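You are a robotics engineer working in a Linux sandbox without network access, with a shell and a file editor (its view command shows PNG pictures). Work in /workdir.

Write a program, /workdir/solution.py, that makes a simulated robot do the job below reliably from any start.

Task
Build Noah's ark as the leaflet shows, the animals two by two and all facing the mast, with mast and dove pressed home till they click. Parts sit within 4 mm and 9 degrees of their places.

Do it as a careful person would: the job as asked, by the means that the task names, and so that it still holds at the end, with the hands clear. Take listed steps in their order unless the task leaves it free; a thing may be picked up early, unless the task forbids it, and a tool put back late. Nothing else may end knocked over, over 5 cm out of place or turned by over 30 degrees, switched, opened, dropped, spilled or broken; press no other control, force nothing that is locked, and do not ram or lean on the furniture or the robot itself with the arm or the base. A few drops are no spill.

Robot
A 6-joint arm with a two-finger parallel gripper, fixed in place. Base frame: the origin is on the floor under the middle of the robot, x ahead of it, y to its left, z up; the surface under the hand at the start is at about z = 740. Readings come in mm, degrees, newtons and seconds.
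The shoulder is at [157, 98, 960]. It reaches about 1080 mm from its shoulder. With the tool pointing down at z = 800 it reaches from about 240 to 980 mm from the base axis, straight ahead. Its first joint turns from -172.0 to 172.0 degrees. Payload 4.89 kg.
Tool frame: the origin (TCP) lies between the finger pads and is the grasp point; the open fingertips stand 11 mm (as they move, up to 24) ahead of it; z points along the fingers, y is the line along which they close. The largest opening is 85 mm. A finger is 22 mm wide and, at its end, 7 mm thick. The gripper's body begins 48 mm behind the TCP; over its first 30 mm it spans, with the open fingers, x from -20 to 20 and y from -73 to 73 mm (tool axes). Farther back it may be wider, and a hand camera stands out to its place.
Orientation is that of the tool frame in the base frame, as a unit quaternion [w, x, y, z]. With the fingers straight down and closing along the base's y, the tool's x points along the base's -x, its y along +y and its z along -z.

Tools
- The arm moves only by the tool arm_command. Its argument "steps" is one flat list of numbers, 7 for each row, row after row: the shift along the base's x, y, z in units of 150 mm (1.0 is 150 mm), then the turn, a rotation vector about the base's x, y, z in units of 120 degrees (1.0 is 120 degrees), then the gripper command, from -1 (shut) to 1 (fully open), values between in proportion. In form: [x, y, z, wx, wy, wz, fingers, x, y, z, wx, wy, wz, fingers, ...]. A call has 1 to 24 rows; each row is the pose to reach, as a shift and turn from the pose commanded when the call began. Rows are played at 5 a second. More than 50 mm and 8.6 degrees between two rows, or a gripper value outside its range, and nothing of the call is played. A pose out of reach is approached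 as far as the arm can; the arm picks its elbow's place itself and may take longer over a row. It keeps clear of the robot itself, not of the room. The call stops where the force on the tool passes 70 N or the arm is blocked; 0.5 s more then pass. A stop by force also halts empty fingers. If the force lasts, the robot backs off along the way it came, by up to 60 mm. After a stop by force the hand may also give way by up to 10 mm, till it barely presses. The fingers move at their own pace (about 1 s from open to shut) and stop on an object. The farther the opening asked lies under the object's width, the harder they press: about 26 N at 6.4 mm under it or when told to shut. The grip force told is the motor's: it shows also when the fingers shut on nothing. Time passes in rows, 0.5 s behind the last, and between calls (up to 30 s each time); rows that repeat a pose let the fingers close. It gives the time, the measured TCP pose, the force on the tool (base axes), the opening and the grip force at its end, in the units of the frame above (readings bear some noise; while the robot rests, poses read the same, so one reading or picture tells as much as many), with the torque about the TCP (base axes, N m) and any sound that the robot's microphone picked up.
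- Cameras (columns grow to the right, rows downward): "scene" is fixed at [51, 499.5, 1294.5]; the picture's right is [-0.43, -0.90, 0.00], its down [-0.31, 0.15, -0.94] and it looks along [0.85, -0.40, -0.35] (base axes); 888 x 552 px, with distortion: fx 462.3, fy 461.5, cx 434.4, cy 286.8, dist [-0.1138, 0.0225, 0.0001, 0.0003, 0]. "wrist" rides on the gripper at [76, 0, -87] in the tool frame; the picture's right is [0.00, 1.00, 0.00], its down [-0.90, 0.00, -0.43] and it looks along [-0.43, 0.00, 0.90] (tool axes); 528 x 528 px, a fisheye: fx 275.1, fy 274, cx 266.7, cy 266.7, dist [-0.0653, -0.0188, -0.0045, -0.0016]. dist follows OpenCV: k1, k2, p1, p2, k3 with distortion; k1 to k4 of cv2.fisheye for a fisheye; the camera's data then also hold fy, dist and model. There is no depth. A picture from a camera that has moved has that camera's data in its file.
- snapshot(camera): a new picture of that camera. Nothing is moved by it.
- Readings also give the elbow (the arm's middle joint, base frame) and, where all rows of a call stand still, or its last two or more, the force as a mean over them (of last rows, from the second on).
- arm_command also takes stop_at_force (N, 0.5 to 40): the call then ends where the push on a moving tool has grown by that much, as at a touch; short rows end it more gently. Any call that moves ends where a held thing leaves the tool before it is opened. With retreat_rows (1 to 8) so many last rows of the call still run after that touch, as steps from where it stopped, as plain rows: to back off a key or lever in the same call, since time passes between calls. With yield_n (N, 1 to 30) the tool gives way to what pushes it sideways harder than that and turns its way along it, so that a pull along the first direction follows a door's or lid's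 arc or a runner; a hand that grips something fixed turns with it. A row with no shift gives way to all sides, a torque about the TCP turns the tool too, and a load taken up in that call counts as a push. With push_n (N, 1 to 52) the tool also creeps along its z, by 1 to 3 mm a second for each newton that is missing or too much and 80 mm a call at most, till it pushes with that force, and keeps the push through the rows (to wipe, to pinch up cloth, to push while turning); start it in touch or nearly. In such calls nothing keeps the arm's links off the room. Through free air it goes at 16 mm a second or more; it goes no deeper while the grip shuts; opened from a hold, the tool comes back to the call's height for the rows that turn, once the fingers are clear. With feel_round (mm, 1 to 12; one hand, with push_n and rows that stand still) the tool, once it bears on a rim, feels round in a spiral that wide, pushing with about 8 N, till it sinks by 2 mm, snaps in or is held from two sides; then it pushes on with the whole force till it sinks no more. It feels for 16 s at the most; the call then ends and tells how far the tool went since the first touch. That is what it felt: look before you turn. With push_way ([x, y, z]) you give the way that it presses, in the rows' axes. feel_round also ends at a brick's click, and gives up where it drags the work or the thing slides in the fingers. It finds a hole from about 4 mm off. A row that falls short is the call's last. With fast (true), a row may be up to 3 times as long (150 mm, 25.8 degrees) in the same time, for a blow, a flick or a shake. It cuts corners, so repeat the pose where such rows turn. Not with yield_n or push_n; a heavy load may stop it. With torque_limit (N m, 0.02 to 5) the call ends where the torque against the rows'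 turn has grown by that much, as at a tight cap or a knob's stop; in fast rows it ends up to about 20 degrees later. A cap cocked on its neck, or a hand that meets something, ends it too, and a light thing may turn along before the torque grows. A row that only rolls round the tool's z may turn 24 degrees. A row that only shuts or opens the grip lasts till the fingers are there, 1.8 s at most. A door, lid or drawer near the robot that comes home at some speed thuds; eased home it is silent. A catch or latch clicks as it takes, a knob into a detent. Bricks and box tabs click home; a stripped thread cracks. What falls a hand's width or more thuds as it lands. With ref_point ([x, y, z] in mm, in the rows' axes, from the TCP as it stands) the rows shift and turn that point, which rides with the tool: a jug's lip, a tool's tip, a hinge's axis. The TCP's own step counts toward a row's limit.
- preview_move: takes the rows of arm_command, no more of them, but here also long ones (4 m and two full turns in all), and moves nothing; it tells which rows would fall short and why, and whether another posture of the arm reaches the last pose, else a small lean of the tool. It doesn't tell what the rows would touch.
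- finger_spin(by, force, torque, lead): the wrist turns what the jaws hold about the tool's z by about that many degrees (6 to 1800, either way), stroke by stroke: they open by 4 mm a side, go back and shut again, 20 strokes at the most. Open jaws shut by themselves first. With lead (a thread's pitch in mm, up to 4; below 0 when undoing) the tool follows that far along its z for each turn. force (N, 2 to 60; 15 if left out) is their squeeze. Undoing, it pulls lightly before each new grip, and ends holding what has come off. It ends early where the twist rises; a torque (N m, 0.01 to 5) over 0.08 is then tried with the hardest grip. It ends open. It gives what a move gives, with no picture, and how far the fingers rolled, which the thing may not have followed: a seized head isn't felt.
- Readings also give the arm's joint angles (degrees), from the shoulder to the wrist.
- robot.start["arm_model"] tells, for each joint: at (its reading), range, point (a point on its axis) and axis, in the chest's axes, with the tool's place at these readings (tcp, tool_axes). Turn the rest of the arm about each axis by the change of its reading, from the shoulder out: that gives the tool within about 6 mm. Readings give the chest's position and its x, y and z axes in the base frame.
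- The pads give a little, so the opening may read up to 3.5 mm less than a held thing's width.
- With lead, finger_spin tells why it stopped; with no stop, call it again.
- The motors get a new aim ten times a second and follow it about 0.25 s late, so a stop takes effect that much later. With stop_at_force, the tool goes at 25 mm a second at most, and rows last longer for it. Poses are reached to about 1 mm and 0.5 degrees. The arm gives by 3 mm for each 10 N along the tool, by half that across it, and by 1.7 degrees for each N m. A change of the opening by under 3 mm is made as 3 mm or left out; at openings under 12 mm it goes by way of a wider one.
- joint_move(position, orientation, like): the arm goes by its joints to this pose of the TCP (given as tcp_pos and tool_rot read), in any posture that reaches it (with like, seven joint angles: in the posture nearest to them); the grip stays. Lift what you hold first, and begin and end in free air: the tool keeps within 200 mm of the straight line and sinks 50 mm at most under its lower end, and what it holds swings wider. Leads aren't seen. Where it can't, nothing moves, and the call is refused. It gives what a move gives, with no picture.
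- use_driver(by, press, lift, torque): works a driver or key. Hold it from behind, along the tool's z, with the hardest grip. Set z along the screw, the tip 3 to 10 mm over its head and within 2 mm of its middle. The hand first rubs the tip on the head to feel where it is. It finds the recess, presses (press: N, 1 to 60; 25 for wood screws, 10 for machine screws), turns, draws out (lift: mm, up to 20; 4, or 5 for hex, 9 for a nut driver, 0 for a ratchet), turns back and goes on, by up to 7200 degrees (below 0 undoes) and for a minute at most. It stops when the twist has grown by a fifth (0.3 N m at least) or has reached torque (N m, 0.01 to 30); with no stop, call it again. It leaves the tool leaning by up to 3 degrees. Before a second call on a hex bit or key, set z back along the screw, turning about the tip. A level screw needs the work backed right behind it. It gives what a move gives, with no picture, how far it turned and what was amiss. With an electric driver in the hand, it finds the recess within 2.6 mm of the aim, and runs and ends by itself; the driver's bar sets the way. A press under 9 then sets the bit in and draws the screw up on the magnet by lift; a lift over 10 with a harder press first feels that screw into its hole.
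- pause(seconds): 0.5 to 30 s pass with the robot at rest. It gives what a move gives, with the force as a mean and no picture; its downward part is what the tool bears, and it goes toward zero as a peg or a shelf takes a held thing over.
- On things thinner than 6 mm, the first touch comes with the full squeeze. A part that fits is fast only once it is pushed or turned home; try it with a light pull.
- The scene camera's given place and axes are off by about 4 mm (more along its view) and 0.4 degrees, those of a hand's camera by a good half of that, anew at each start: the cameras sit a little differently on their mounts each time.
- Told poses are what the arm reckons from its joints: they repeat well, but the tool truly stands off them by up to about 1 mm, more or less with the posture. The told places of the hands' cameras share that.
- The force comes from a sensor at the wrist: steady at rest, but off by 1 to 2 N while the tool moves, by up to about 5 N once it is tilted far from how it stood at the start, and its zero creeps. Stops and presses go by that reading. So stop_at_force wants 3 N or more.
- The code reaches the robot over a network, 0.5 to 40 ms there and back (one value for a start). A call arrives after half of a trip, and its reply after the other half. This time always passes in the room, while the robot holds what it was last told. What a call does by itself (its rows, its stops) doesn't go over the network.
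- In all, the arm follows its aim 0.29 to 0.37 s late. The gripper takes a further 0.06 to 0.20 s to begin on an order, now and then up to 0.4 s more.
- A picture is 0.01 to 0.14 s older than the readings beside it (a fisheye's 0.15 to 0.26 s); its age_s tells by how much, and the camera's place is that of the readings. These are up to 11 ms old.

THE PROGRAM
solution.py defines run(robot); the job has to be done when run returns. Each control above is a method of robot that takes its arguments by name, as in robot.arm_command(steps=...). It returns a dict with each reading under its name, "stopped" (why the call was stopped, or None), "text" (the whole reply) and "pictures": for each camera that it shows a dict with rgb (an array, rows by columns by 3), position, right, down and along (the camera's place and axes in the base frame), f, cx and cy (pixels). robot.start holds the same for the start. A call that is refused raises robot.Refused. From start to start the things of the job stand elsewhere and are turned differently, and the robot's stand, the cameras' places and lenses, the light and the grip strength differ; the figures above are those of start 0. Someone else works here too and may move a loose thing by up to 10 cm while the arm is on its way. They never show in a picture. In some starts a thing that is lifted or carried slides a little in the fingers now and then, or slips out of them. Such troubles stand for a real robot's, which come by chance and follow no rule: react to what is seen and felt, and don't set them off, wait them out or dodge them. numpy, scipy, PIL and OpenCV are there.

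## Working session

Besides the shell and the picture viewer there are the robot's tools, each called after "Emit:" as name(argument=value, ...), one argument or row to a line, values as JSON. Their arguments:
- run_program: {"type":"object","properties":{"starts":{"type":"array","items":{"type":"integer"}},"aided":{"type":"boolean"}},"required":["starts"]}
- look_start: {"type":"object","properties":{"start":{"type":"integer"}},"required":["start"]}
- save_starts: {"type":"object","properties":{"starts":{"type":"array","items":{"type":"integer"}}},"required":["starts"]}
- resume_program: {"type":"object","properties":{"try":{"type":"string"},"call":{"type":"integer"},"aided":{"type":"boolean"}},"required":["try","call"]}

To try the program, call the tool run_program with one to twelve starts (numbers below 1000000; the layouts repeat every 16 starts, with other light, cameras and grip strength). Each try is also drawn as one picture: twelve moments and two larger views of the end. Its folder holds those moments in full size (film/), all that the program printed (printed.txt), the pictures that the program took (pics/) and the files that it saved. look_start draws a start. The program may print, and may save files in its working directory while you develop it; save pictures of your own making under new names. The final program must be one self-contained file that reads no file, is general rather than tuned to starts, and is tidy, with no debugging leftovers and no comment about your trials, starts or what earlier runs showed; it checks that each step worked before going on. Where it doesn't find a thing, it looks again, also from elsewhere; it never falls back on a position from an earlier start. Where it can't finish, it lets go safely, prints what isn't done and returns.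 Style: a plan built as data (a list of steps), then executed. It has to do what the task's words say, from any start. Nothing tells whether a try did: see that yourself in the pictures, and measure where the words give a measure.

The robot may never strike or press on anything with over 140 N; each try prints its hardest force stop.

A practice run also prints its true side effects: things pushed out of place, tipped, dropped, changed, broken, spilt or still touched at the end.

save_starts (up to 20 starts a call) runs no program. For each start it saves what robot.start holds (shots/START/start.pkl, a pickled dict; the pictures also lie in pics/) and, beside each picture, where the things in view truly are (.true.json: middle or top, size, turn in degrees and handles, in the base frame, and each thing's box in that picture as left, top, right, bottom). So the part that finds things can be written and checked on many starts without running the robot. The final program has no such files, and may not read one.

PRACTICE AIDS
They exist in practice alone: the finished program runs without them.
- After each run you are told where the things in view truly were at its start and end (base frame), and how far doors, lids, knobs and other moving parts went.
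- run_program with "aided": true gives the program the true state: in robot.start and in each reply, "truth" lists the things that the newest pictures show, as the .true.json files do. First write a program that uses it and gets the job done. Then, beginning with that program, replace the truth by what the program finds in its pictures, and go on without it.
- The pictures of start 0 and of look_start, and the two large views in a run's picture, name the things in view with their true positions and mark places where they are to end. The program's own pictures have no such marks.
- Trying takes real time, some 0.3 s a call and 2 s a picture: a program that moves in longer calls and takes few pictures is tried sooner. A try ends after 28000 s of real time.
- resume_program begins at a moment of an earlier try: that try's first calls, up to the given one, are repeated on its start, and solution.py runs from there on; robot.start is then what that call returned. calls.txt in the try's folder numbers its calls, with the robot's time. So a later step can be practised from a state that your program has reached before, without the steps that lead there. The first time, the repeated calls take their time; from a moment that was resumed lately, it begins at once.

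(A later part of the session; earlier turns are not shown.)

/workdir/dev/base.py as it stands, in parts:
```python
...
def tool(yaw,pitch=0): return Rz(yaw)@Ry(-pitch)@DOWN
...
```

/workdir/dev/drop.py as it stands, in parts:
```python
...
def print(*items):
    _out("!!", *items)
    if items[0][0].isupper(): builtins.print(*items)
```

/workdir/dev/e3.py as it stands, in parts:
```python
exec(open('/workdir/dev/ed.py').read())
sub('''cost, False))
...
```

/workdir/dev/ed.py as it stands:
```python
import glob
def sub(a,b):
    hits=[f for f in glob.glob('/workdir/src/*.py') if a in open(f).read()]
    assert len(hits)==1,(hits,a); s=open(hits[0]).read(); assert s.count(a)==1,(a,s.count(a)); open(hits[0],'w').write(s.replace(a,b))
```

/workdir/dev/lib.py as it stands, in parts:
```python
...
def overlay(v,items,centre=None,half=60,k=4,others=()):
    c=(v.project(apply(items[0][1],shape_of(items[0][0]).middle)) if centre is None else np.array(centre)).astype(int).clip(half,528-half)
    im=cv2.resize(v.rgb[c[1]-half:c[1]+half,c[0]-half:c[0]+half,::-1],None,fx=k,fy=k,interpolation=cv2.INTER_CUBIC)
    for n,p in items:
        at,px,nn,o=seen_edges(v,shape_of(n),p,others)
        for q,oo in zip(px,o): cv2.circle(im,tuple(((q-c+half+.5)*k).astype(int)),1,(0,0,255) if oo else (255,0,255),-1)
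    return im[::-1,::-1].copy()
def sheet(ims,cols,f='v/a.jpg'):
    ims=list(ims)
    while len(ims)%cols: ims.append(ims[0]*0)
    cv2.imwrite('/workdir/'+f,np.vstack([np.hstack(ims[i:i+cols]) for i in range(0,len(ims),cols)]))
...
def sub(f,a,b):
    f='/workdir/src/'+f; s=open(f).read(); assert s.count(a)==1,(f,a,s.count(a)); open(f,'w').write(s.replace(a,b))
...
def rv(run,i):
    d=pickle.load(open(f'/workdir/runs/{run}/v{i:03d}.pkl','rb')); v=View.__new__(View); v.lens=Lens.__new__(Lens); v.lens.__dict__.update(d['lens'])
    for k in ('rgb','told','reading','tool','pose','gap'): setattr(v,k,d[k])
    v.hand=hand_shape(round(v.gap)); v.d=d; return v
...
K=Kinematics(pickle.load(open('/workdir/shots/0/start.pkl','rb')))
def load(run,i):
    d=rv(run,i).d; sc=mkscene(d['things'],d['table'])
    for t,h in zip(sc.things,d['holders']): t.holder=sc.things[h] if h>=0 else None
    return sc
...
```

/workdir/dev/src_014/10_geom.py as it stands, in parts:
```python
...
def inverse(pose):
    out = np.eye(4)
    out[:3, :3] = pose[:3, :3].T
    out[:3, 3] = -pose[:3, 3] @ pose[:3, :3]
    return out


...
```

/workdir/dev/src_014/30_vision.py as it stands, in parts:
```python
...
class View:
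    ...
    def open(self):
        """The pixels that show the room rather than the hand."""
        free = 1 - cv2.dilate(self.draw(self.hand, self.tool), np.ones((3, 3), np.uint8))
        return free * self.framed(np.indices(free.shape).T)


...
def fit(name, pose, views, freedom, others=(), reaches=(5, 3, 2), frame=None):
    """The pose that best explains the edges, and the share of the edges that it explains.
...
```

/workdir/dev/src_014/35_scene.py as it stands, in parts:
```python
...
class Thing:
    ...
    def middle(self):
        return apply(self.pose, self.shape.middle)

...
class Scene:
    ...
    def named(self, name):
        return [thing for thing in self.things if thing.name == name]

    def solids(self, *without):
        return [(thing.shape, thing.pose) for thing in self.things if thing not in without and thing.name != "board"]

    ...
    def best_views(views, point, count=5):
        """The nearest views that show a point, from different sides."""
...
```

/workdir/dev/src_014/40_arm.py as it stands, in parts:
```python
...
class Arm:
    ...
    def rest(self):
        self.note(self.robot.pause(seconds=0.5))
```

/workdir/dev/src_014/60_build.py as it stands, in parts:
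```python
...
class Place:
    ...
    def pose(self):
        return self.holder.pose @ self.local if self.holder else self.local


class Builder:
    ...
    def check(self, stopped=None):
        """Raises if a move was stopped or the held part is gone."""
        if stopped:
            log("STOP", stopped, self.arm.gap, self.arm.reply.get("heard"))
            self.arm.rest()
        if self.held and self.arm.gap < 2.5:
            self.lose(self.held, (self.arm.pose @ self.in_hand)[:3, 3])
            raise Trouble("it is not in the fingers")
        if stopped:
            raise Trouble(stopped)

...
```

Emit:
run_program(
  starts=[23,24,25,26,27,28,29,30,31,32,33,34],
  aided=true,
)

```text
start 23: the program ran to its end; ended at 1185 s after 610 calls; force stops 0; side effects: none; picture: runs/015_start23/film.png
truly, at the start (base frame, mm): ark hull middle [679.0, 291.0, 763.0], turned -45.0 degrees; cabin gable middle [278.0, 451.0, 782.0], turned -53.0 degrees; cabin wall middle [322.0, 483.0, 764.0], turned -53.0 degrees; cabin gable middle [366.0, 516.0, 782.0], turned -53.0 degrees; cabin wall middle [410.0, 549.0, 764.0], turned -53.0 degrees; cabin roof middle [1017.0, -18.0, 766.0], turned -50.0 degrees; wooden sheep middle [422.0, 232.0, 760.0], turned -84.0 degrees; wooden giraffe middle [396.0, 371.0, 782.0], turned 147.0 degrees; wooden lion middle [499.0, 265.0, 764.0], turned -142.0 degrees; wooden elephant middle [547.0, 120.0, 764.0], turned -82.0 degrees; wooden lion middle [579.0, 229.0, 764.0], turned 14.0 degrees; wooden elephant middle [714.0, 74.0, 764.0], turned -10.0 degrees; wooden sheep middle [616.0, 66.0, 760.0], turned 147.0 degrees; wooden giraffe middle [678.0, 9.0, 782.0], turned -179.0 degrees; blue peg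 doll middle [885.0, -161.0, 767.0], turned 28.0 degrees; purple peg doll middle [803.0, -183.0, 767.0], turned 72.0 degrees
truly, at the end (base frame, mm): ark hull middle [678.0, 291.0, 763.0], turned -45.0 degrees; cabin wall middle [696.0, 310.0, 805.0], turned -45.0 degrees; cabin gable middle [653.0, 316.0, 813.0], turned 45.0 degrees; cabin wall middle [660.0, 273.0, 805.0], turned -45.0 degrees; cabin roof middle [678.0, 291.0, 843.0], turned 135.0 degrees; wooden sheep middle [560.0, 371.0, 796.0], turned -45.0 degrees; wooden giraffe middle [723.0, 208.0, 818.0], turned -45.0 degrees; wooden lion middle [797.0, 210.0, 800.0], turned -45.0 degrees; wooden elephant middle [635.0, 372.0, 800.0], turned -45.0 degrees; wooden lion middle [758.0, 173.0, 800.0], turned -45.0 degrees; wooden elephant middle [597.0, 334.0, 800.0], turned -45.0 degrees; wooden sheep middle [599.0, 409.0, 796.0], turned -45.0 degrees; wooden giraffe middle [761.0, 245.0, 818.0], turned -45.0 degrees; blue peg doll middle [531.0, 408.0, 803.0], turned -41.0 degrees; purple peg doll middle [561.0, 438.0, 803.0], turned -45.0 degrees; lookout ring middle [810.0, 159.0, 866.0], turned -4.0 degrees
giraffe: it is not in the fingers
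elephant: it is not in the fingers
blue doll: it is not in the fingers
blue doll: it is not in the fingers
ring: it is not where it was seen
The ark is built.

start 24: the program ran to its end; ended at 837 s after 465 calls; force stops 0; side effects: none; picture: runs/015_start24/film.png
truly, at the start (base frame, mm): ark hull middle [794.0, -65.0, 763.0], turned -90.0 degrees; cabin gable middle [640.0, 267.0, 782.0], turned -72.0 degrees; cabin wall middle [692.0, 284.0, 764.0], turned -72.0 degrees; cabin gable middle [744.0, 301.0, 782.0], turned -72.0 degrees; cabin wall middle [797.0, 318.0, 764.0], turned -72.0 degrees; cabin roof middle [800.0, -386.0, 766.0], turned -52.0 degrees; wooden sheep middle [613.0, -65.0, 760.0], turned 71.0 degrees; wooden giraffe middle [547.0, 93.0, 782.0], turned -133.0 degrees; wooden lion middle [649.0, 32.0, 764.0], turned -44.0 degrees; wooden elephant middle [906.0, 91.0, 764.0], turned 25.0 degrees; wooden lion middle [668.0, -292.0, 764.0], turned 5.0 degrees; wooden elephant middle [621.0, -222.0, 764.0], turned 128.0 degrees; wooden sheep middle [573.0, -161.0, 760.0], turned -148.0 degrees; wooden giraffe middle [628.0, 90.0, 782.0], turned 132.0 degrees; blue peg doll middle [788.0, -493.0, 767.0], turned -50.0 degrees; purple peg doll middle [530.0, -335.0, 767.0], turned -176.0 degrees
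truly, at the end (base frame, mm): ark hull middle [794.0, -64.0, 763.0], turned -90.0 degrees; cabin gable middle [794.0, -100.0, 813.0], turned 0.0 degrees; cabin wall middle [820.0, -63.0, 805.0], turned -90.0 degrees; cabin gable middle [795.0, -28.0, 813.0], turned 0.0 degrees; cabin wall middle [769.0, -63.0, 805.0], turned -90.0 degrees; cabin roof middle [795.0, -64.0, 843.0], turned 90.0 degrees; wooden sheep middle [768.0, 76.0, 796.0], turned -91.0 degrees; wooden giraffe middle [767.0, -154.0, 818.0], turned -90.0 degrees; wooden lion middle [820.0, -205.0, 800.0], turned -90.0 degrees; wooden elephant middle [768.0, 24.0, 800.0], turned -91.0 degrees; wooden lion middle [766.0, -205.0, 800.0], turned -90.0 degrees; wooden elephant middle [822.0, 23.0, 800.0], turned -90.0 degrees; wooden sheep middle [822.0, 76.0, 796.0], turned -90.0 degrees; wooden giraffe middle [821.0, -154.0, 818.0], turned -90.0 degrees; blue peg doll middle [774.0, 123.0, 803.0], turned -90.0 degrees; purple peg doll middle [816.0, 123.0, 803.0], turned -90.0 degrees
The ark is built.

start 25: the program ran to its end; ended at 737 s after 427 calls; force stops 0; side effects: none; picture: runs/015_start25/film.png
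truly, at the start (base frame, mm): ark hull middle [843.0, 64.0, 763.0], turned -87.0 degrees; cabin gable middle [687.0, 392.0, 782.0], turned -87.0 degrees; cabin wall middle [742.0, 396.0, 764.0], turned -87.0 degrees; cabin gable middle [797.0, 399.0, 782.0], turned -87.0 degrees; cabin wall middle [851.0, 402.0, 764.0], turned -87.0 degrees; cabin roof middle [856.0, -243.0, 766.0], turned -92.0 degrees; wooden sheep middle [697.0, 117.0, 760.0], turned -80.0 degrees; wooden giraffe middle [953.0, 229.0, 782.0], turned 82.0 degrees; wooden lion middle [616.0, -145.0, 764.0], turned -64.0 degrees; wooden elephant middle [711.0, 16.0, 764.0], turned -103.0 degrees; wooden lion middle [595.0, 265.0, 764.0], turned -103.0 degrees; wooden elephant middle [651.0, 129.0, 764.0], turned -87.0 degrees; wooden sheep middle [599.0, 90.0, 760.0], turned 172.0 degrees; wooden giraffe middle [710.0, 189.0, 782.0], turned -107.0 degrees; blue peg doll middle [698.0, -223.0, 767.0], turned 89.0 degrees; purple peg doll middle [690.0, -60.0, 767.0], turned 29.0 degrees
truly, at the end (base frame, mm): ark hull middle [842.0, 64.0, 763.0], turned -87.0 degrees; cabin gable middle [845.0, 28.0, 813.0], turned 3.0 degrees; cabin wall middle [869.0, 65.0, 805.0], turned -86.0 degrees; cabin gable middle [840.0, 100.0, 813.0], turned 3.0 degrees; cabin wall middle [816.0, 63.0, 805.0], turned -87.0 degrees; cabin roof middle [843.0, 63.0, 844.0], turned 94.0 degrees; wooden sheep middle [861.0, 205.0, 796.0], turned -87.0 degrees; wooden giraffe middle [875.0, -25.0, 818.0], turned -87.0 degrees; wooden lion middle [824.0, -79.0, 800.0], turned -87.0 degrees; wooden elephant middle [865.0, 152.0, 800.0], turned -86.0 degrees; wooden lion middle [878.0, -76.0, 800.0], turned -87.0 degrees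; wooden elephant middle [810.0, 150.0, 800.0], turned -87.0 degrees; wooden sheep middle [808.0, 201.0, 796.0], turned -87.0 degrees; wooden giraffe middle [821.0, -29.0, 818.0], turned -87.0 degrees; blue peg doll middle [810.0, 249.0, 803.0], turned -87.0 degrees; purple peg doll middle [853.0, 252.0, 803.0], turned -87.0 degrees
The ark is built.

start 26: the program ran to its end; ended at 743 s after 416 calls; force stops 0; side effects: none; picture: runs/015_start26/film.png
truly, at the start (base frame, mm): ark hull middle [714.0, 255.0, 763.0], turned -45.0 degrees; cabin gable middle [389.0, 438.0, 782.0], turned -42.0 degrees; cabin wall middle [425.0, 479.0, 764.0], turned -42.0 degrees; cabin gable middle [462.0, 520.0, 782.0], turned -42.0 degrees; cabin wall middle [499.0, 561.0, 764.0], turned -42.0 degrees; cabin roof middle [972.0, -6.0, 766.0], turned 39.0 degrees; wooden sheep middle [385.0, 282.0, 760.0], turned -108.0 degrees; wooden giraffe middle [352.0, 326.0, 782.0], turned 152.0 degrees; wooden lion middle [765.0, -58.0, 764.0], turned 94.0 degrees; wooden elephant middle [471.0, 310.0, 764.0], turned 154.0 degrees; wooden lion middle [626.0, 144.0, 764.0], turned 24.0 degrees; wooden elephant middle [531.0, 198.0, 764.0], turned 47.0 degrees; wooden sheep middle [668.0, 25.0, 760.0], turned 24.0 degrees; wooden giraffe middle [739.0, -154.0, 782.0], turned -34.0 degrees; blue peg doll middle [701.0, 63.0, 767.0], turned -60.0 degrees; purple peg doll middle [819.0, -193.0, 767.0], turned 143.0 degrees
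truly, at the end (base frame, mm): ark hull middle [714.0, 254.0, 763.0], turned -45.0 degrees; cabin wall middle [732.0, 274.0, 805.0], turned -45.0 degrees; cabin gable middle [688.0, 280.0, 813.0], turned 45.0 degrees; cabin wall middle [696.0, 236.0, 805.0], turned -45.0 degrees; cabin roof middle [714.0, 254.0, 843.0], turned -45.0 degrees; wooden sheep middle [595.0, 334.0, 796.0], turned -45.0 degrees; wooden giraffe middle [797.0, 210.0, 818.0], turned -45.0 degrees; wooden lion middle [795.0, 136.0, 800.0], turned -45.0 degrees; wooden elephant middle [671.0, 335.0, 800.0], turned -45.0 degrees; wooden lion middle [833.0, 174.0, 800.0], turned -45.0 degrees; wooden elephant middle [632.0, 297.0, 800.0], turned -45.0 degrees; wooden sheep middle [634.0, 372.0, 796.0], turned -45.0 degrees; wooden giraffe middle [759.0, 171.0, 818.0], turned -45.0 degrees; blue peg doll middle [566.0, 371.0, 803.0], turned -41.0 degrees; purple peg doll middle [596.0, 401.0, 803.0], turned -45.0 degrees; lookout ring middle [846.0, 123.0, 866.0], turned 152.0 degrees
ring: it is not in the fingers
The ark is built.

start 27: the program ran to its end; ended at 798 s after 438 calls; force stops 0; side effects: none; picture: runs/015_start27/film.png
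truly, at the start (base frame, mm): ark hull middle [660.0, 394.0, 763.0], turned -47.0 degrees; cabin gable middle [239.0, 544.0, 782.0], turned -53.0 degrees; cabin wall middle [283.0, 577.0, 764.0], turned -53.0 degrees; cabin gable middle [327.0, 610.0, 782.0], turned -53.0 degrees; cabin wall middle [371.0, 643.0, 764.0], turned -53.0 degrees; cabin roof middle [873.0, 140.0, 766.0], turned 132.0 degrees; wooden sheep middle [642.0, 197.0, 760.0], turned -144.0 degrees; wooden giraffe middle [495.0, 389.0, 782.0], turned -34.0 degrees; wooden lion middle [377.0, 385.0, 764.0], turned 49.0 degrees; wooden elephant middle [414.0, 347.0, 764.0], turned 12.0 degrees; wooden lion middle [497.0, 272.0, 764.0], turned 8.0 degrees; wooden elephant middle [374.0, 293.0, 764.0], turned 108.0 degrees; wooden sheep middle [572.0, 236.0, 760.0], turned 39.0 degrees; wooden giraffe middle [637.0, 111.0, 782.0], turned -151.0 degrees; blue peg doll middle [810.0, 12.0, 767.0], turned -123.0 degrees; purple peg doll middle [950.0, 34.0, 767.0], turned -130.0 degrees
truly, at the end (base frame, mm): ark hull middle [659.0, 394.0, 763.0], turned -47.0 degrees; cabin wall middle [678.0, 412.0, 805.0], turned -47.0 degrees; cabin gable middle [635.0, 420.0, 813.0], turned 43.0 degrees; cabin wall middle [640.0, 376.0, 805.0], turned -47.0 degrees; cabin roof middle [659.0, 394.0, 843.0], turned -47.0 degrees; wooden sheep middle [544.0, 478.0, 796.0], turned -47.0 degrees; wooden giraffe middle [740.0, 346.0, 818.0], turned -47.0 degrees; wooden lion middle [774.0, 309.0, 800.0], turned -47.0 degrees; wooden elephant middle [580.0, 440.0, 800.0], turned -47.0 degrees; wooden lion middle [735.0, 272.0, 800.0], turned -47.0 degrees; wooden elephant middle [619.0, 476.0, 800.0], turned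 -47.0 degrees; wooden sheep middle [584.0, 514.0, 796.0], turned -47.0 degrees; wooden giraffe middle [701.0, 309.0, 818.0], turned -47.0 degrees; blue peg doll middle [517.0, 516.0, 803.0], turned -45.0 degrees; purple peg doll middle [548.0, 546.0, 803.0], turned -45.0 degrees; lookout ring middle [787.0, 257.0, 866.0], turned 96.0 degrees
The ark is built.

start 28: the program ran to its end; ended at 760 s after 422 calls; force stops 0; side effects: none; picture: runs/015_start28/film.png
truly, at the start (base frame, mm): ark hull middle [650.0, 359.0, 763.0], turned -46.0 degrees; cabin gable middle [265.0, 547.0, 782.0], turned -68.0 degrees; cabin wall middle [316.0, 567.0, 764.0], turned -68.0 degrees; cabin gable middle [367.0, 588.0, 782.0], turned -68.0 degrees; cabin wall middle [418.0, 608.0, 764.0], turned -68.0 degrees; cabin roof middle [921.0, 166.0, 766.0], turned -23.0 degrees; wooden sheep middle [381.0, 379.0, 760.0], turned -129.0 degrees; wooden giraffe middle [491.0, 216.0, 782.0], turned 149.0 degrees; wooden lion middle [459.0, 377.0, 764.0], turned 85.0 degrees; wooden elephant middle [504.0, 311.0, 764.0], turned 88.0 degrees; wooden lion middle [683.0, 14.0, 764.0], turned 29.0 degrees; wooden elephant middle [540.0, 256.0, 764.0], turned 143.0 degrees; wooden sheep middle [698.0, 137.0, 760.0], turned 132.0 degrees; wooden giraffe middle [989.0, -25.0, 782.0], turned 128.0 degrees; blue peg doll middle [760.0, 46.0, 767.0], turned 100.0 degrees; purple peg doll middle [852.0, 82.0, 767.0], turned -63.0 degrees
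truly, at the end (base frame, mm): ark hull middle [650.0, 359.0, 763.0], turned -46.0 degrees; cabin wall middle [668.0, 377.0, 805.0], turned -46.0 degrees; cabin gable middle [625.0, 385.0, 813.0], turned 44.0 degrees; cabin wall middle [631.0, 340.0, 805.0], turned -46.0 degrees; cabin roof middle [649.0, 359.0, 843.0], turned 134.0 degrees; wooden sheep middle [533.0, 440.0, 796.0], turned -46.0 degrees; wooden giraffe middle [693.0, 275.0, 818.0], turned -46.0 degrees; wooden lion middle [768.0, 276.0, 800.0], turned -46.0 degrees; wooden elephant middle [570.0, 403.0, 800.0], turned -46.0 degrees; wooden lion middle [728.0, 239.0, 800.0], turned -46.0 degrees; wooden elephant middle [608.0, 440.0, 800.0], turned -46.0 degrees; wooden sheep middle [572.0, 477.0, 796.0], turned -46.0 degrees; wooden giraffe middle [732.0, 312.0, 818.0], turned -46.0 degrees; blue peg doll middle [505.0, 479.0, 803.0], turned -44.0 degrees; purple peg doll middle [535.0, 508.0, 803.0], turned -46.0 degrees; lookout ring middle [779.0, 225.0, 866.0], turned -12.0 degrees
The ark is built.

start 29: the program ran to its end; ended at 1518 s after 846 calls; force stops 0; side effects: none; picture: runs/015_start29/film.png
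truly, at the start (base frame, mm): ark hull middle [792.0, 399.0, 763.0], turned -46.0 degrees; cabin gable middle [386.0, 537.0, 782.0], turned -47.0 degrees; cabin wall middle [426.0, 574.0, 764.0], turned -47.0 degrees; cabin gable middle [466.0, 612.0, 782.0], turned -47.0 degrees; cabin wall middle [506.0, 649.0, 764.0], turned -47.0 degrees; cabin roof middle [1102.0, 58.0, 766.0], turned 5.0 degrees; wooden sheep middle [566.0, 267.0, 760.0], turned -54.0 degrees; wooden giraffe middle [626.0, 332.0, 782.0], turned -108.0 degrees; wooden lion middle [757.0, 258.0, 764.0], turned -60.0 degrees; wooden elephant middle [707.0, 141.0, 764.0], turned 137.0 degrees; wooden lion middle [651.0, 216.0, 764.0], turned 98.0 degrees; wooden elephant middle [687.0, 268.0, 764.0], turned 34.0 degrees; wooden sheep middle [591.0, 445.0, 760.0], turned 113.0 degrees; wooden giraffe middle [815.0, 82.0, 782.0], turned -24.0 degrees; blue peg doll middle [959.0, 184.0, 767.0], turned -171.0 degrees; purple peg doll middle [914.0, 103.0, 767.0], turned 0.0 degrees
truly, at the end (base frame, mm): ark hull middle [792.0, 399.0, 763.0], turned -46.0 degrees; cabin wall middle [810.0, 417.0, 805.0], turned -46.0 degrees; cabin gable middle [767.0, 425.0, 813.0], turned 44.0 degrees; cabin wall middle [773.0, 381.0, 805.0], turned -46.0 degrees; cabin roof middle [793.0, 398.0, 843.0], turned -46.0 degrees; wooden sheep middle [675.0, 481.0, 796.0], turned -46.0 degrees; wooden giraffe middle [835.0, 315.0, 818.0], turned -46.0 degrees; wooden lion middle [870.0, 278.0, 800.0], turned -46.0 degrees; wooden elephant middle [712.0, 443.0, 800.0], turned -46.0 degrees; wooden lion middle [908.0, 316.0, 800.0], turned -46.0 degrees; wooden elephant middle [750.0, 480.0, 800.0], turned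 -46.0 degrees; wooden sheep middle [715.0, 518.0, 796.0], turned -46.0 degrees; wooden giraffe middle [873.0, 352.0, 818.0], turned -46.0 degrees; blue peg doll middle [647.0, 519.0, 803.0], turned -45.0 degrees; purple peg doll middle [677.0, 548.0, 803.0], turned -45.0 degrees; lookout ring middle [921.0, 263.0, 866.0], turned 157.0 degrees
roof: its place is not to be seen
roof: its place is not to be seen
roof: its place is not to be seen
roof: its place is not to be seen
roof: its place is not to be seen
roof: its place is not to be seen
sheep: it is not in the fingers
The ark is built.

start 30: the program ran to its end; ended at 767 s after 422 calls; force stops 0; side effects: none; picture: runs/015_start30/film.png
truly, at the start (base frame, mm): ark hull middle [700.0, 343.0, 763.0], turned -48.0 degrees; cabin gable middle [374.0, 489.0, 782.0], turned -30.0 degrees; cabin wall middle [401.0, 537.0, 764.0], turned -30.0 degrees; cabin gable middle [428.0, 584.0, 782.0], turned -30.0 degrees; cabin wall middle [456.0, 632.0, 764.0], turned -30.0 degrees; cabin roof middle [1029.0, 60.0, 766.0], turned 60.0 degrees; wooden sheep middle [584.0, 258.0, 760.0], turned 104.0 degrees; wooden giraffe middle [500.0, 348.0, 782.0], turned 102.0 degrees; wooden lion middle [536.0, 195.0, 764.0], turned -164.0 degrees; wooden elephant middle [338.0, 374.0, 764.0], turned -52.0 degrees; wooden lion middle [825.0, -114.0, 764.0], turned -55.0 degrees; wooden elephant middle [700.0, 160.0, 764.0], turned 5.0 degrees; wooden sheep middle [649.0, 221.0, 760.0], turned -180.0 degrees; wooden giraffe middle [761.0, 77.0, 782.0], turned 92.0 degrees; blue peg doll middle [618.0, 52.0, 767.0], turned 76.0 degrees; purple peg doll middle [905.0, -97.0, 767.0], turned -21.0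 degrees
truly, at the end (base frame, mm): ark hull middle [699.0, 342.0, 763.0], turned -48.0 degrees; cabin wall middle [718.0, 360.0, 805.0], turned -47.0 degrees; cabin gable middle [675.0, 369.0, 813.0], turned 43.0 degrees; cabin wall middle [680.0, 325.0, 805.0], turned -48.0 degrees; cabin roof middle [699.0, 343.0, 843.0], turned -47.0 degrees; wooden sheep middle [625.0, 463.0, 796.0], turned -48.0 degrees; wooden giraffe middle [780.0, 294.0, 818.0], turned -48.0 degrees; wooden lion middle [814.0, 256.0, 800.0], turned -48.0 degrees; wooden elephant middle [620.0, 389.0, 800.0], turned -48.0 degrees; wooden lion middle [774.0, 220.0, 800.0], turned -47.0 degrees; wooden elephant middle [660.0, 425.0, 800.0], turned -48.0 degrees; wooden sheep middle [585.0, 427.0, 796.0], turned -48.0 degrees; wooden giraffe middle [740.0, 258.0, 818.0], turned -48.0 degrees; blue peg doll middle [558.0, 466.0, 803.0], turned -49.0 degrees; purple peg doll middle [588.0, 495.0, 803.0], turned -48.0 degrees; lookout ring middle [825.0, 204.0, 866.0], turned 157.0 degrees
The ark is built.

start 31: the program ran to its end; ended at 758 s after 425 calls; force stops 0; side effects: none; picture: runs/015_start31/film.png
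truly, at the start (base frame, mm): ark hull middle [665.0, 361.0, 763.0], turned -46.0 degrees; cabin gable middle [293.0, 458.0, 782.0], turned -29.0 degrees; cabin wall middle [320.0, 506.0, 764.0], turned -29.0 degrees; cabin gable middle [347.0, 554.0, 782.0], turned -29.0 degrees; cabin wall middle [373.0, 602.0, 764.0], turned -29.0 degrees; cabin roof middle [974.0, 100.0, 766.0], turned -8.0 degrees; wooden sheep middle [422.0, 436.0, 760.0], turned -96.0 degrees; wooden giraffe middle [665.0, 536.0, 782.0], turned 53.0 degrees; wooden lion middle [521.0, 220.0, 764.0], turned 172.0 degrees; wooden elephant middle [561.0, 244.0, 764.0], turned 145.0 degrees; wooden lion middle [677.0, 167.0, 764.0], turned -126.0 degrees; wooden elephant middle [751.0, -54.0, 764.0], turned 111.0 degrees; wooden sheep middle [651.0, 99.0, 760.0], turned 35.0 degrees; wooden giraffe middle [852.0, 150.0, 782.0], turned -57.0 degrees; blue peg doll middle [802.0, 121.0, 767.0], turned -66.0 degrees; purple peg doll middle [776.0, 63.0, 767.0], turned 102.0 degrees
truly, at the end (base frame, mm): ark hull middle [664.0, 361.0, 763.0], turned -46.0 degrees; cabin wall middle [683.0, 380.0, 805.0], turned -46.0 degrees; cabin gable middle [639.0, 387.0, 813.0], turned 44.0 degrees; cabin wall middle [646.0, 342.0, 805.0], turned -46.0 degrees; cabin roof middle [664.0, 362.0, 843.0], turned -46.0 degrees; wooden sheep middle [548.0, 443.0, 796.0], turned -46.0 degrees; wooden giraffe middle [708.0, 278.0, 818.0], turned -46.0 degrees; wooden lion middle [781.0, 278.0, 800.0], turned -46.0 degrees; wooden elephant middle [584.0, 406.0, 800.0], turned -46.0 degrees; wooden lion middle [743.0, 241.0, 800.0], turned -46.0 degrees; wooden elephant middle [623.0, 443.0, 800.0], turned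 -46.0 degrees; wooden sheep middle [587.0, 480.0, 796.0], turned -46.0 degrees; wooden giraffe middle [746.0, 315.0, 818.0], turned -46.0 degrees; blue peg doll middle [519.0, 481.0, 803.0], turned -47.0 degrees; purple peg doll middle [550.0, 511.0, 803.0], turned -44.0 degrees; lookout ring middle [793.0, 227.0, 866.0], turned -10.0 degrees
The ark is built.

start 32: the program ran to its end; ended at 819 s after 437 calls; force stops 0; side effects: none; picture: runs/015_start32/film.png
truly, at the start (base frame, mm): ark hull middle [752.0, 91.0, 763.0], turned -89.0 degrees; cabin gable middle [595.0, 451.0, 782.0], turned -79.0 degrees; cabin wall middle [649.0, 462.0, 764.0], turned -79.0 degrees; cabin gable middle [703.0, 472.0, 782.0], turned -79.0 degrees; cabin wall middle [757.0, 483.0, 764.0], turned -79.0 degrees; cabin roof middle [556.0, -389.0, 766.0], turned 134.0 degrees; wooden sheep middle [584.0, -84.0, 760.0], turned 16.0 degrees; wooden giraffe middle [540.0, 286.0, 782.0], turned 58.0 degrees; wooden lion middle [647.0, 301.0, 764.0], turned 85.0 degrees; wooden elephant middle [521.0, 103.0, 764.0], turned 125.0 degrees; wooden lion middle [576.0, 206.0, 764.0], turned 149.0 degrees; wooden elephant middle [586.0, -192.0, 764.0], turned 160.0 degrees; wooden sheep middle [580.0, 145.0, 760.0], turned 157.0 degrees; wooden giraffe middle [571.0, -258.0, 782.0], turned 119.0 degrees; blue peg doll middle [498.0, -81.0, 767.0], turned 165.0 degrees; purple peg doll middle [670.0, -170.0, 767.0], turned 169.0 degrees
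truly, at the end (base frame, mm): ark hull middle [752.0, 90.0, 763.0], turned -89.0 degrees; cabin gable middle [753.0, 55.0, 813.0], turned 2.0 degrees; cabin wall middle [778.0, 92.0, 805.0], turned -89.0 degrees; cabin gable middle [751.0, 127.0, 813.0], turned 2.0 degrees; cabin wall middle [726.0, 90.0, 805.0], turned -89.0 degrees; cabin roof middle [752.0, 89.0, 843.0], turned -88.0 degrees; wooden sheep middle [775.0, 231.0, 796.0], turned -89.0 degrees; wooden giraffe middle [726.0, -1.0, 818.0], turned -89.0 degrees; wooden lion middle [728.0, -52.0, 800.0], turned -89.0 degrees; wooden elephant middle [776.0, 179.0, 800.0], turned -89.0 degrees; wooden lion middle [782.0, -50.0, 800.0], turned -89.0 degrees; wooden elephant middle [722.0, 177.0, 800.0], turned -88.0 degrees; wooden sheep middle [721.0, 230.0, 796.0], turned -89.0 degrees; wooden giraffe middle [781.0, 0.0, 818.0], turned -89.0 degrees; blue peg doll middle [726.0, 277.0, 803.0], turned -88.0 degrees; purple peg doll middle [768.0, 277.0, 803.0], turned -89.0 degrees
ring: it is not where it was seen
The ark is built.

start 33: the program ran to its end; ended at 752 s after 437 calls; force stops 0; side effects: none; picture: runs/015_start33/film.png
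truly, at the start (base frame, mm): ark hull middle [767.0, 189.0, 763.0], turned -41.0 degrees; cabin gable middle [420.0, 387.0, 782.0], turned -42.0 degrees; cabin wall middle [458.0, 428.0, 764.0], turned -42.0 degrees; cabin gable middle [495.0, 468.0, 782.0], turned -42.0 degrees; cabin wall middle [532.0, 509.0, 764.0], turned -42.0 degrees; wooden sheep middle [562.0, 152.0, 760.0], turned 94.0 degrees; wooden giraffe middle [708.0, 422.0, 782.0], turned 172.0 degrees; wooden lion middle [681.0, 79.0, 764.0], turned 20.0 degrees; wooden elephant middle [619.0, 15.0, 764.0], turned -28.0 degrees; wooden lion middle [790.0, -66.0, 764.0], turned -106.0 degrees; wooden elephant middle [497.0, 280.0, 764.0], turned -84.0 degrees; wooden sheep middle [616.0, 84.0, 760.0], turned -123.0 degrees; wooden giraffe middle [536.0, 82.0, 782.0], turned 104.0 degrees; blue peg doll middle [721.0, -85.0, 767.0], turned -43.0 degrees; purple peg doll middle [841.0, -129.0, 767.0], turned 12.0 degrees; lookout ring middle [966.0, -264.0, 748.0], turned -53.0 degrees
truly, at the end (base frame, mm): ark hull middle [767.0, 189.0, 763.0], turned -41.0 degrees; cabin wall middle [784.0, 209.0, 805.0], turned -40.0 degrees; cabin gable middle [740.0, 213.0, 813.0], turned 50.0 degrees; cabin wall middle [751.0, 169.0, 805.0], turned -41.0 degrees; cabin roof middle [767.0, 190.0, 843.0], turned 140.0 degrees; wooden sheep middle [679.0, 301.0, 796.0], turned -41.0 degrees; wooden giraffe middle [818.0, 110.0, 818.0], turned -41.0 degrees; wooden lion middle [892.0, 118.0, 800.0], turned -40.0 degrees; wooden elephant middle [683.0, 226.0, 800.0], turned -41.0 degrees; wooden lion middle [857.0, 76.0, 800.0], turned -40.0 degrees; wooden elephant middle [718.0, 267.0, 800.0], turned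 -41.0 degrees; wooden sheep middle [643.0, 259.0, 796.0], turned -41.0 degrees; wooden giraffe middle [853.0, 151.0, 818.0], turned -40.0 degrees; blue peg doll middle [611.0, 294.0, 803.0], turned -41.0 degrees; purple peg doll middle [639.0, 327.0, 803.0], turned -40.0 degrees; lookout ring middle [909.0, 68.0, 866.0], turned -92.0 degrees
The ark is built.

start 34: the program ran to its end; ended at 684 s after 392 calls; force stops 0; side effects: none; picture: runs/015_start34/film.png
truly, at the start (base frame, mm): ark hull middle [654.0, 338.0, 763.0], turned -43.0 degrees; cabin gable middle [272.0, 429.0, 782.0], turned -30.0 degrees; cabin wall middle [300.0, 477.0, 764.0], turned -30.0 degrees; cabin gable middle [327.0, 525.0, 782.0], turned -30.0 degrees; cabin wall middle [354.0, 573.0, 764.0], turned -30.0 degrees; cabin roof middle [887.0, 108.0, 766.0], turned 77.0 degrees; wooden sheep middle [420.0, 232.0, 760.0], turned -30.0 degrees; wooden giraffe middle [509.0, 593.0, 782.0], turned 116.0 degrees; wooden lion middle [371.0, 299.0, 764.0], turned -179.0 degrees; wooden elephant middle [373.0, 363.0, 764.0], turned 47.0 degrees; wooden lion middle [454.0, 370.0, 764.0], turned -104.0 degrees; wooden elephant middle [461.0, 275.0, 764.0], turned -137.0 degrees; wooden sheep middle [589.0, 40.0, 760.0], turned -133.0 degrees; wooden giraffe middle [534.0, 155.0, 782.0], turned -115.0 degrees; blue peg doll middle [659.0, 145.0, 767.0], turned -115.0 degrees; purple peg doll middle [643.0, 58.0, 767.0], turned -175.0 degrees
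truly, at the end (base frame, mm): ark hull middle [654.0, 338.0, 763.0], turned -43.0 degrees; cabin wall middle [671.0, 357.0, 805.0], turned -43.0 degrees; cabin gable middle [627.0, 362.0, 813.0], turned 47.0 degrees; cabin wall middle [636.0, 318.0, 805.0], turned -43.0 degrees; cabin roof middle [653.0, 339.0, 843.0], turned -43.0 degrees; wooden sheep middle [534.0, 414.0, 796.0], turned -44.0 degrees; wooden giraffe middle [700.0, 256.0, 818.0], turned -44.0 degrees; wooden lion middle [737.0, 221.0, 800.0], turned -43.0 degrees; wooden elephant middle [608.0, 418.0, 800.0], turned -44.0 degrees; wooden lion middle [775.0, 259.0, 800.0], turned -43.0 degrees; wooden elephant middle [571.0, 378.0, 800.0], turned -44.0 degrees; wooden sheep middle [571.0, 454.0, 796.0], turned -44.0 degrees; wooden giraffe middle [737.0, 295.0, 818.0], turned -43.0 degrees; blue peg doll middle [503.0, 450.0, 803.0], turned -41.0 degrees; purple peg doll middle [532.0, 482.0, 803.0], turned -44.0 degrees; lookout ring middle [789.0, 209.0, 866.0], turned -94.0 degrees
The ark is built.
```

```bash
cd /workdir && grep -n -m1 "^roof t" runs/015_start29/log.txt; sed -n '/^roof t/,$p' runs/015_start29/log.txt | cut -c1-170 | head -50
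```

```text
81:roof t 256.5 grasp [-8.92, 0.0, 62.58] 10 4.75 [791.85, 398.23, 817.0] [-0.0, -0.0, 1.0] True
roof t 256.5 grasp [-8.92, 0.0, 62.58] 10 4.75 [791.85, 398.23, 817.0] [-0.0, -0.0, 1.0] True
#31    refit roof [-0.12, 0.29, 0.0] [-0.0, 0.0, 0.01] 0.97
   grip 9.9 10 [-0.19, 0.43, 1.37] [0.13, -0.28, 0.29]
#32    in hand 0.81 0.86 [2.11, -0.02, 1.98] [0.09, -0.03, -0.0] 0.85 False
   refit hull [-1.48, -0.11, -0.0] [0.0, 0.0, -0.2] 0.38
#33 #34 #35 #36 flat hull 0.66
#37    in hand 0.74 0.86 [2.24, -0.03, 1.98] [0.12, -0.06, -0.01] 0.84 False
   refit hull [-1.18, 0.29, 0.0] [-0.0, -0.0, -0.26] 0.38
#38 #39 #40 #41 flat hull 0.65
#42    in hand 0.7 0.87 [2.18, -0.03, 1.92] [0.12, -0.13, -0.01] 0.86 False
   refit hull [-1.28, 0.22, 0.0] [-0.0, 0.0, -0.23] 0.38
#43 #44 #45 #46 flat hull 0.65
!! roof: its place is not to be seen
#47    in hand 0.67 0.9 [2.25, -0.06, 1.93] [0.14, -0.15, -0.01] 0.88 False
roof t 359.3 grasp [-8.92, 0.0, 62.58] 10 4.75 [791.48, 397.78, 817.0] [-0.0, 0.0, 1.0] True
#48    refit roof [0.45, -0.47, 0.0] [-0.0, 0.0, 0.06] 0.92
   grip 9.9 10 [-0.44, -0.29, 0.8] [0.2, -0.3, 0.0]
#49    in hand 0.7 0.89 [2.52, -0.1, 2.13] [0.15, -0.12, 0.01] 0.86 False
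   refit hull [-1.54, 0.15, -0.0] [-0.0, 0.0, -0.36] 0.37
#50 #51 #52 #53 flat hull 0.65
#54    in hand -1.64 0.8 [2.45, 0.03, -0.45] [0.07, 1.01, 0.0] 0.81 False
   refit hull [-1.47, 0.11, 0.0] [-0.0, -0.0, -0.48] 0.36
#55 #56 #57 #58 flat hull 0.65
#59    in hand -1.71 0.79 [2.52, 0.0, -0.46] [0.09, 0.96, 0.0] 0.85 False
   refit hull [-1.34, 0.24, 0.0] [-0.0, 0.0, -0.35] 0.36
#60 #61 #62 #63 flat hull 0.65
!! roof: its place is not to be seen
#64    in hand -1.79 0.84 [2.63, -0.07, -0.45] [0.14, 0.91, 0.01] 0.88 False
roof t 458.6 grasp [-8.92, 0.0, 62.58] 10 4.75 [791.48, 397.98, 817.0] [-0.0, -0.0, 1.0] True
#65    refit roof [-0.75, -0.65, 0.0] [-0.0, -0.0, -0.07] 0.93
   grip 9.9 10 [-0.19, -0.26, 1.32] [0.78, -0.01, 0.06]
#66    in hand 1.18 0.83 [1.84, -0.09, 2.2] [0.24, 0.06, -0.08] 0.86 False
   refit hull [-1.29, 0.25, 0.0] [-0.0, -0.0, -0.17] 0.37
#67 #68 #69 #70 flat hull 0.65
#71    in hand 0.12 0.76 [2.04, 0.06, 1.11] [0.06, 1.86, -0.01] 0.81 False
   refit hull [-1.31, 0.38, 0.0] [-0.0, -0.0, -0.38] 0.36
#72 #73 #74 #75 flat hull 0.65
#76    in hand 0.05 0.77 [2.05, 0.07, 1.06] [0.06, 1.81, -0.02] 0.8 False
   refit hull [-1.58, 0.1, -0.0] [-0.0, 0.0, -0.34] 0.36
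#77 #78 #79 #80 flat hull 0.65
!! roof: its place is not to be seen
#81    in hand 0.09 0.84 [2.17, -0.05, 1.09] [0.13, 1.81, 0.01] 0.9 False
roof t 557.8 grasp [-8.92, 0.0, 62.58] 10 4.75 [791.49, 397.9, 817.0] [-0.0, -0.0, 1.0] True
#82    refit roof [0.83, 0.4, 0.0] [0.0, 0.0, 0.24] 0.93
   grip 9.9 10 [-0.35, -0.2, 1.21] [-0.46, -0.5, 0.39]
#83    in hand 0.99 0.86 [2.28, -0.05, 2.25] [0.06, 0.02, 0.1] 0.86 False
   refit hull [-1.66, 0.06, 0.0] [-0.0, -0.0, -0.44] 0.41
#84 #85 #86 #87 flat hull 0.65
#88    in hand 0.91 0.88 [2.28, -0.08, 2.16] [0.11, -0.05, 0.04] 0.85 False
   refit hull [-1.38, 0.42, 0.0] [-0.0, -0.0, -0.35] 0.39
```

View /workdir/runs/015_start29/film.png

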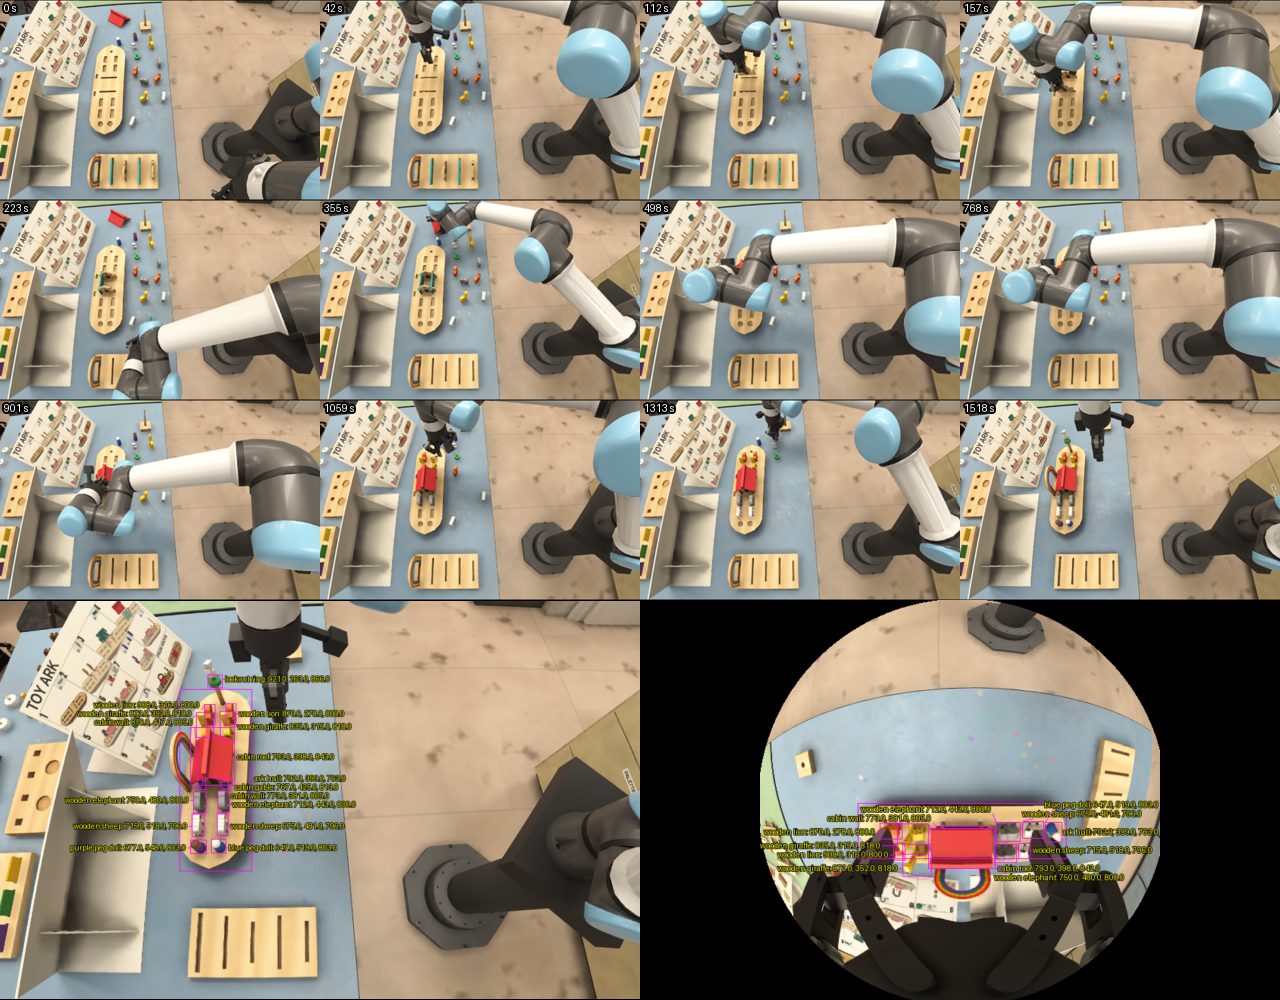

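```bash
cd /workdir && cat > /tmp/a.py <<'E'
exec(open('/workdir/dev/lib.py').read())
v=rv('015_start29',32); sc=load('015_start29',32); hull=sc.things[0]; roof=sc.named('roof')[0]
print(roof.pose[:3,3],(v.tool@v.d['held'][1])[:3,3])
a=overlay(v,[('hull',hull.pose)],centre=(264,264),half=264,k=1,others=sc.solids(hull))
roof.pose=v.tool@v.d['held'][1]
b=overlay(v,[('hull',hull.pose)],centre=(264,264),half=264,k=1,others=sc.solids(hull))
p,s=fit('hull',hull.pose,[v],(5,5,0,0,0,3),sc.solids(hull),(6,3,2)); print((inverse(hull.pose)@p)[:3,3],s)
sheet([a,b],2)
E
timeout 100 python /tmp/a.py; diff <(cat dev/src_009/60*.py) src/60_build.py | grep -n "held.pose"; grep -h "refit hull" runs/015*/log.txt | awk '{print $NF}' | sort -n | uniq -c | tr '\n' ';'
```

```text
[1101.79   57.86  740.02] [792.26 397.92 852.3 ]
[-1.46 -0.11 -0.  ] 0.8285714285714286
      1 0.27;      1 0.3;      4 0.36;      3 0.37;      5 0.38;      2 0.39;      2 0.41;      1 0.62;      1 0.67;      1 0.69;      2 0.71;      1 0.72;      4 0.73;     11 0.74;      8 0.75;      2 0.76;      9 0.77;      8 0.78;     10 0.79;     12 0.8;     12 0.81;      6 0.82;     17 0.83;     13 0.84;     13 0.85;      7 0.86;     11 0.87;     14 0.88;      9 0.89;     16 0.9;     10 0.91;     14 0.92;      9 0.93;      6 0.94;      3 0.95;      5 0.96;      6 0.97;      4 0.98;      1 1.0;
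```

View /workdir/v/a.jpg

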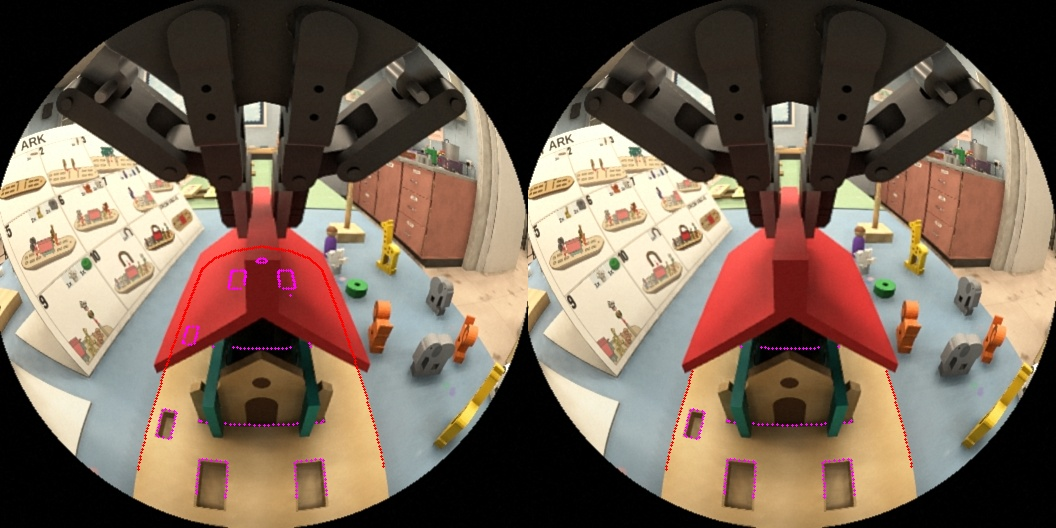

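```bash
cd /workdir && cat > /tmp/e.py <<'E'
exec(open('/workdir/dev/ed.py').read())
sub('''        self.arm.rest()
        self.check()
        picture =''','''        self.arm.rest()
        self.check()
        if self.held:
            self.held.pose = self.arm.measured @ self.in_hand
        picture =''')
E
python /tmp/e.py; cat > /tmp/a.py <<'E'
exec(open('/workdir/dev/lib.py').read())
ims=[]
for run,i,name in (('013_start17',88,'elephant'),('013_start20',132,'sheep'),('013_start22',36,'giraffe'),('012_start17',145,'sheep')):
    sc=load(run,i); hull=sc.things[0]
    ths=[t for t in sc.named(name) if t.holder is not hull]
    th=ths[-1]; print(run,name,(inverse(hull.pose)@th.pose)[:3].round(1).tolist(), np.linalg.norm(th.middle[:2]-K.root[:2]))
    vs=[rv(run,k) for k in range(max(i-6,0),i+1)]
    for v in sc.best_views(vs,th.middle,2): ims.append(cv2.resize(overlay(v,[(name,th.pose)],half=130,k=2),(330,330)))
sheet(ims,4)
E
timeout 100 python /tmp/a.py
```

```text
013_start17 elephant [[1.0, 0.0, -0.0, -68.7], [0.0, -0.0, 1.0, -38.1], [0.0, -1.0, -0.0, 53.0]] 683.4148927278678
013_start20 sheep [[0.9, -0.3, -0.0, -80.3], [0.3, 0.9, 0.0, -4.7], [0.0, -0.0, 1.0, 48.0]] 657.565014456419
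013_start22 giraffe [[-0.6, -0.0, 0.8, 184.6], [0.8, 0.0, 0.6, -112.0], [-0.0, 1.0, 0.0, 7.2]] 789.4681881354247
012_start17 sheep [[0.3, 0.0, 0.9, -211.2], [-0.9, 0.0, 0.3, -72.3], [0.0, -1.0, 0.0, 6.8]] 580.9802556215103
```

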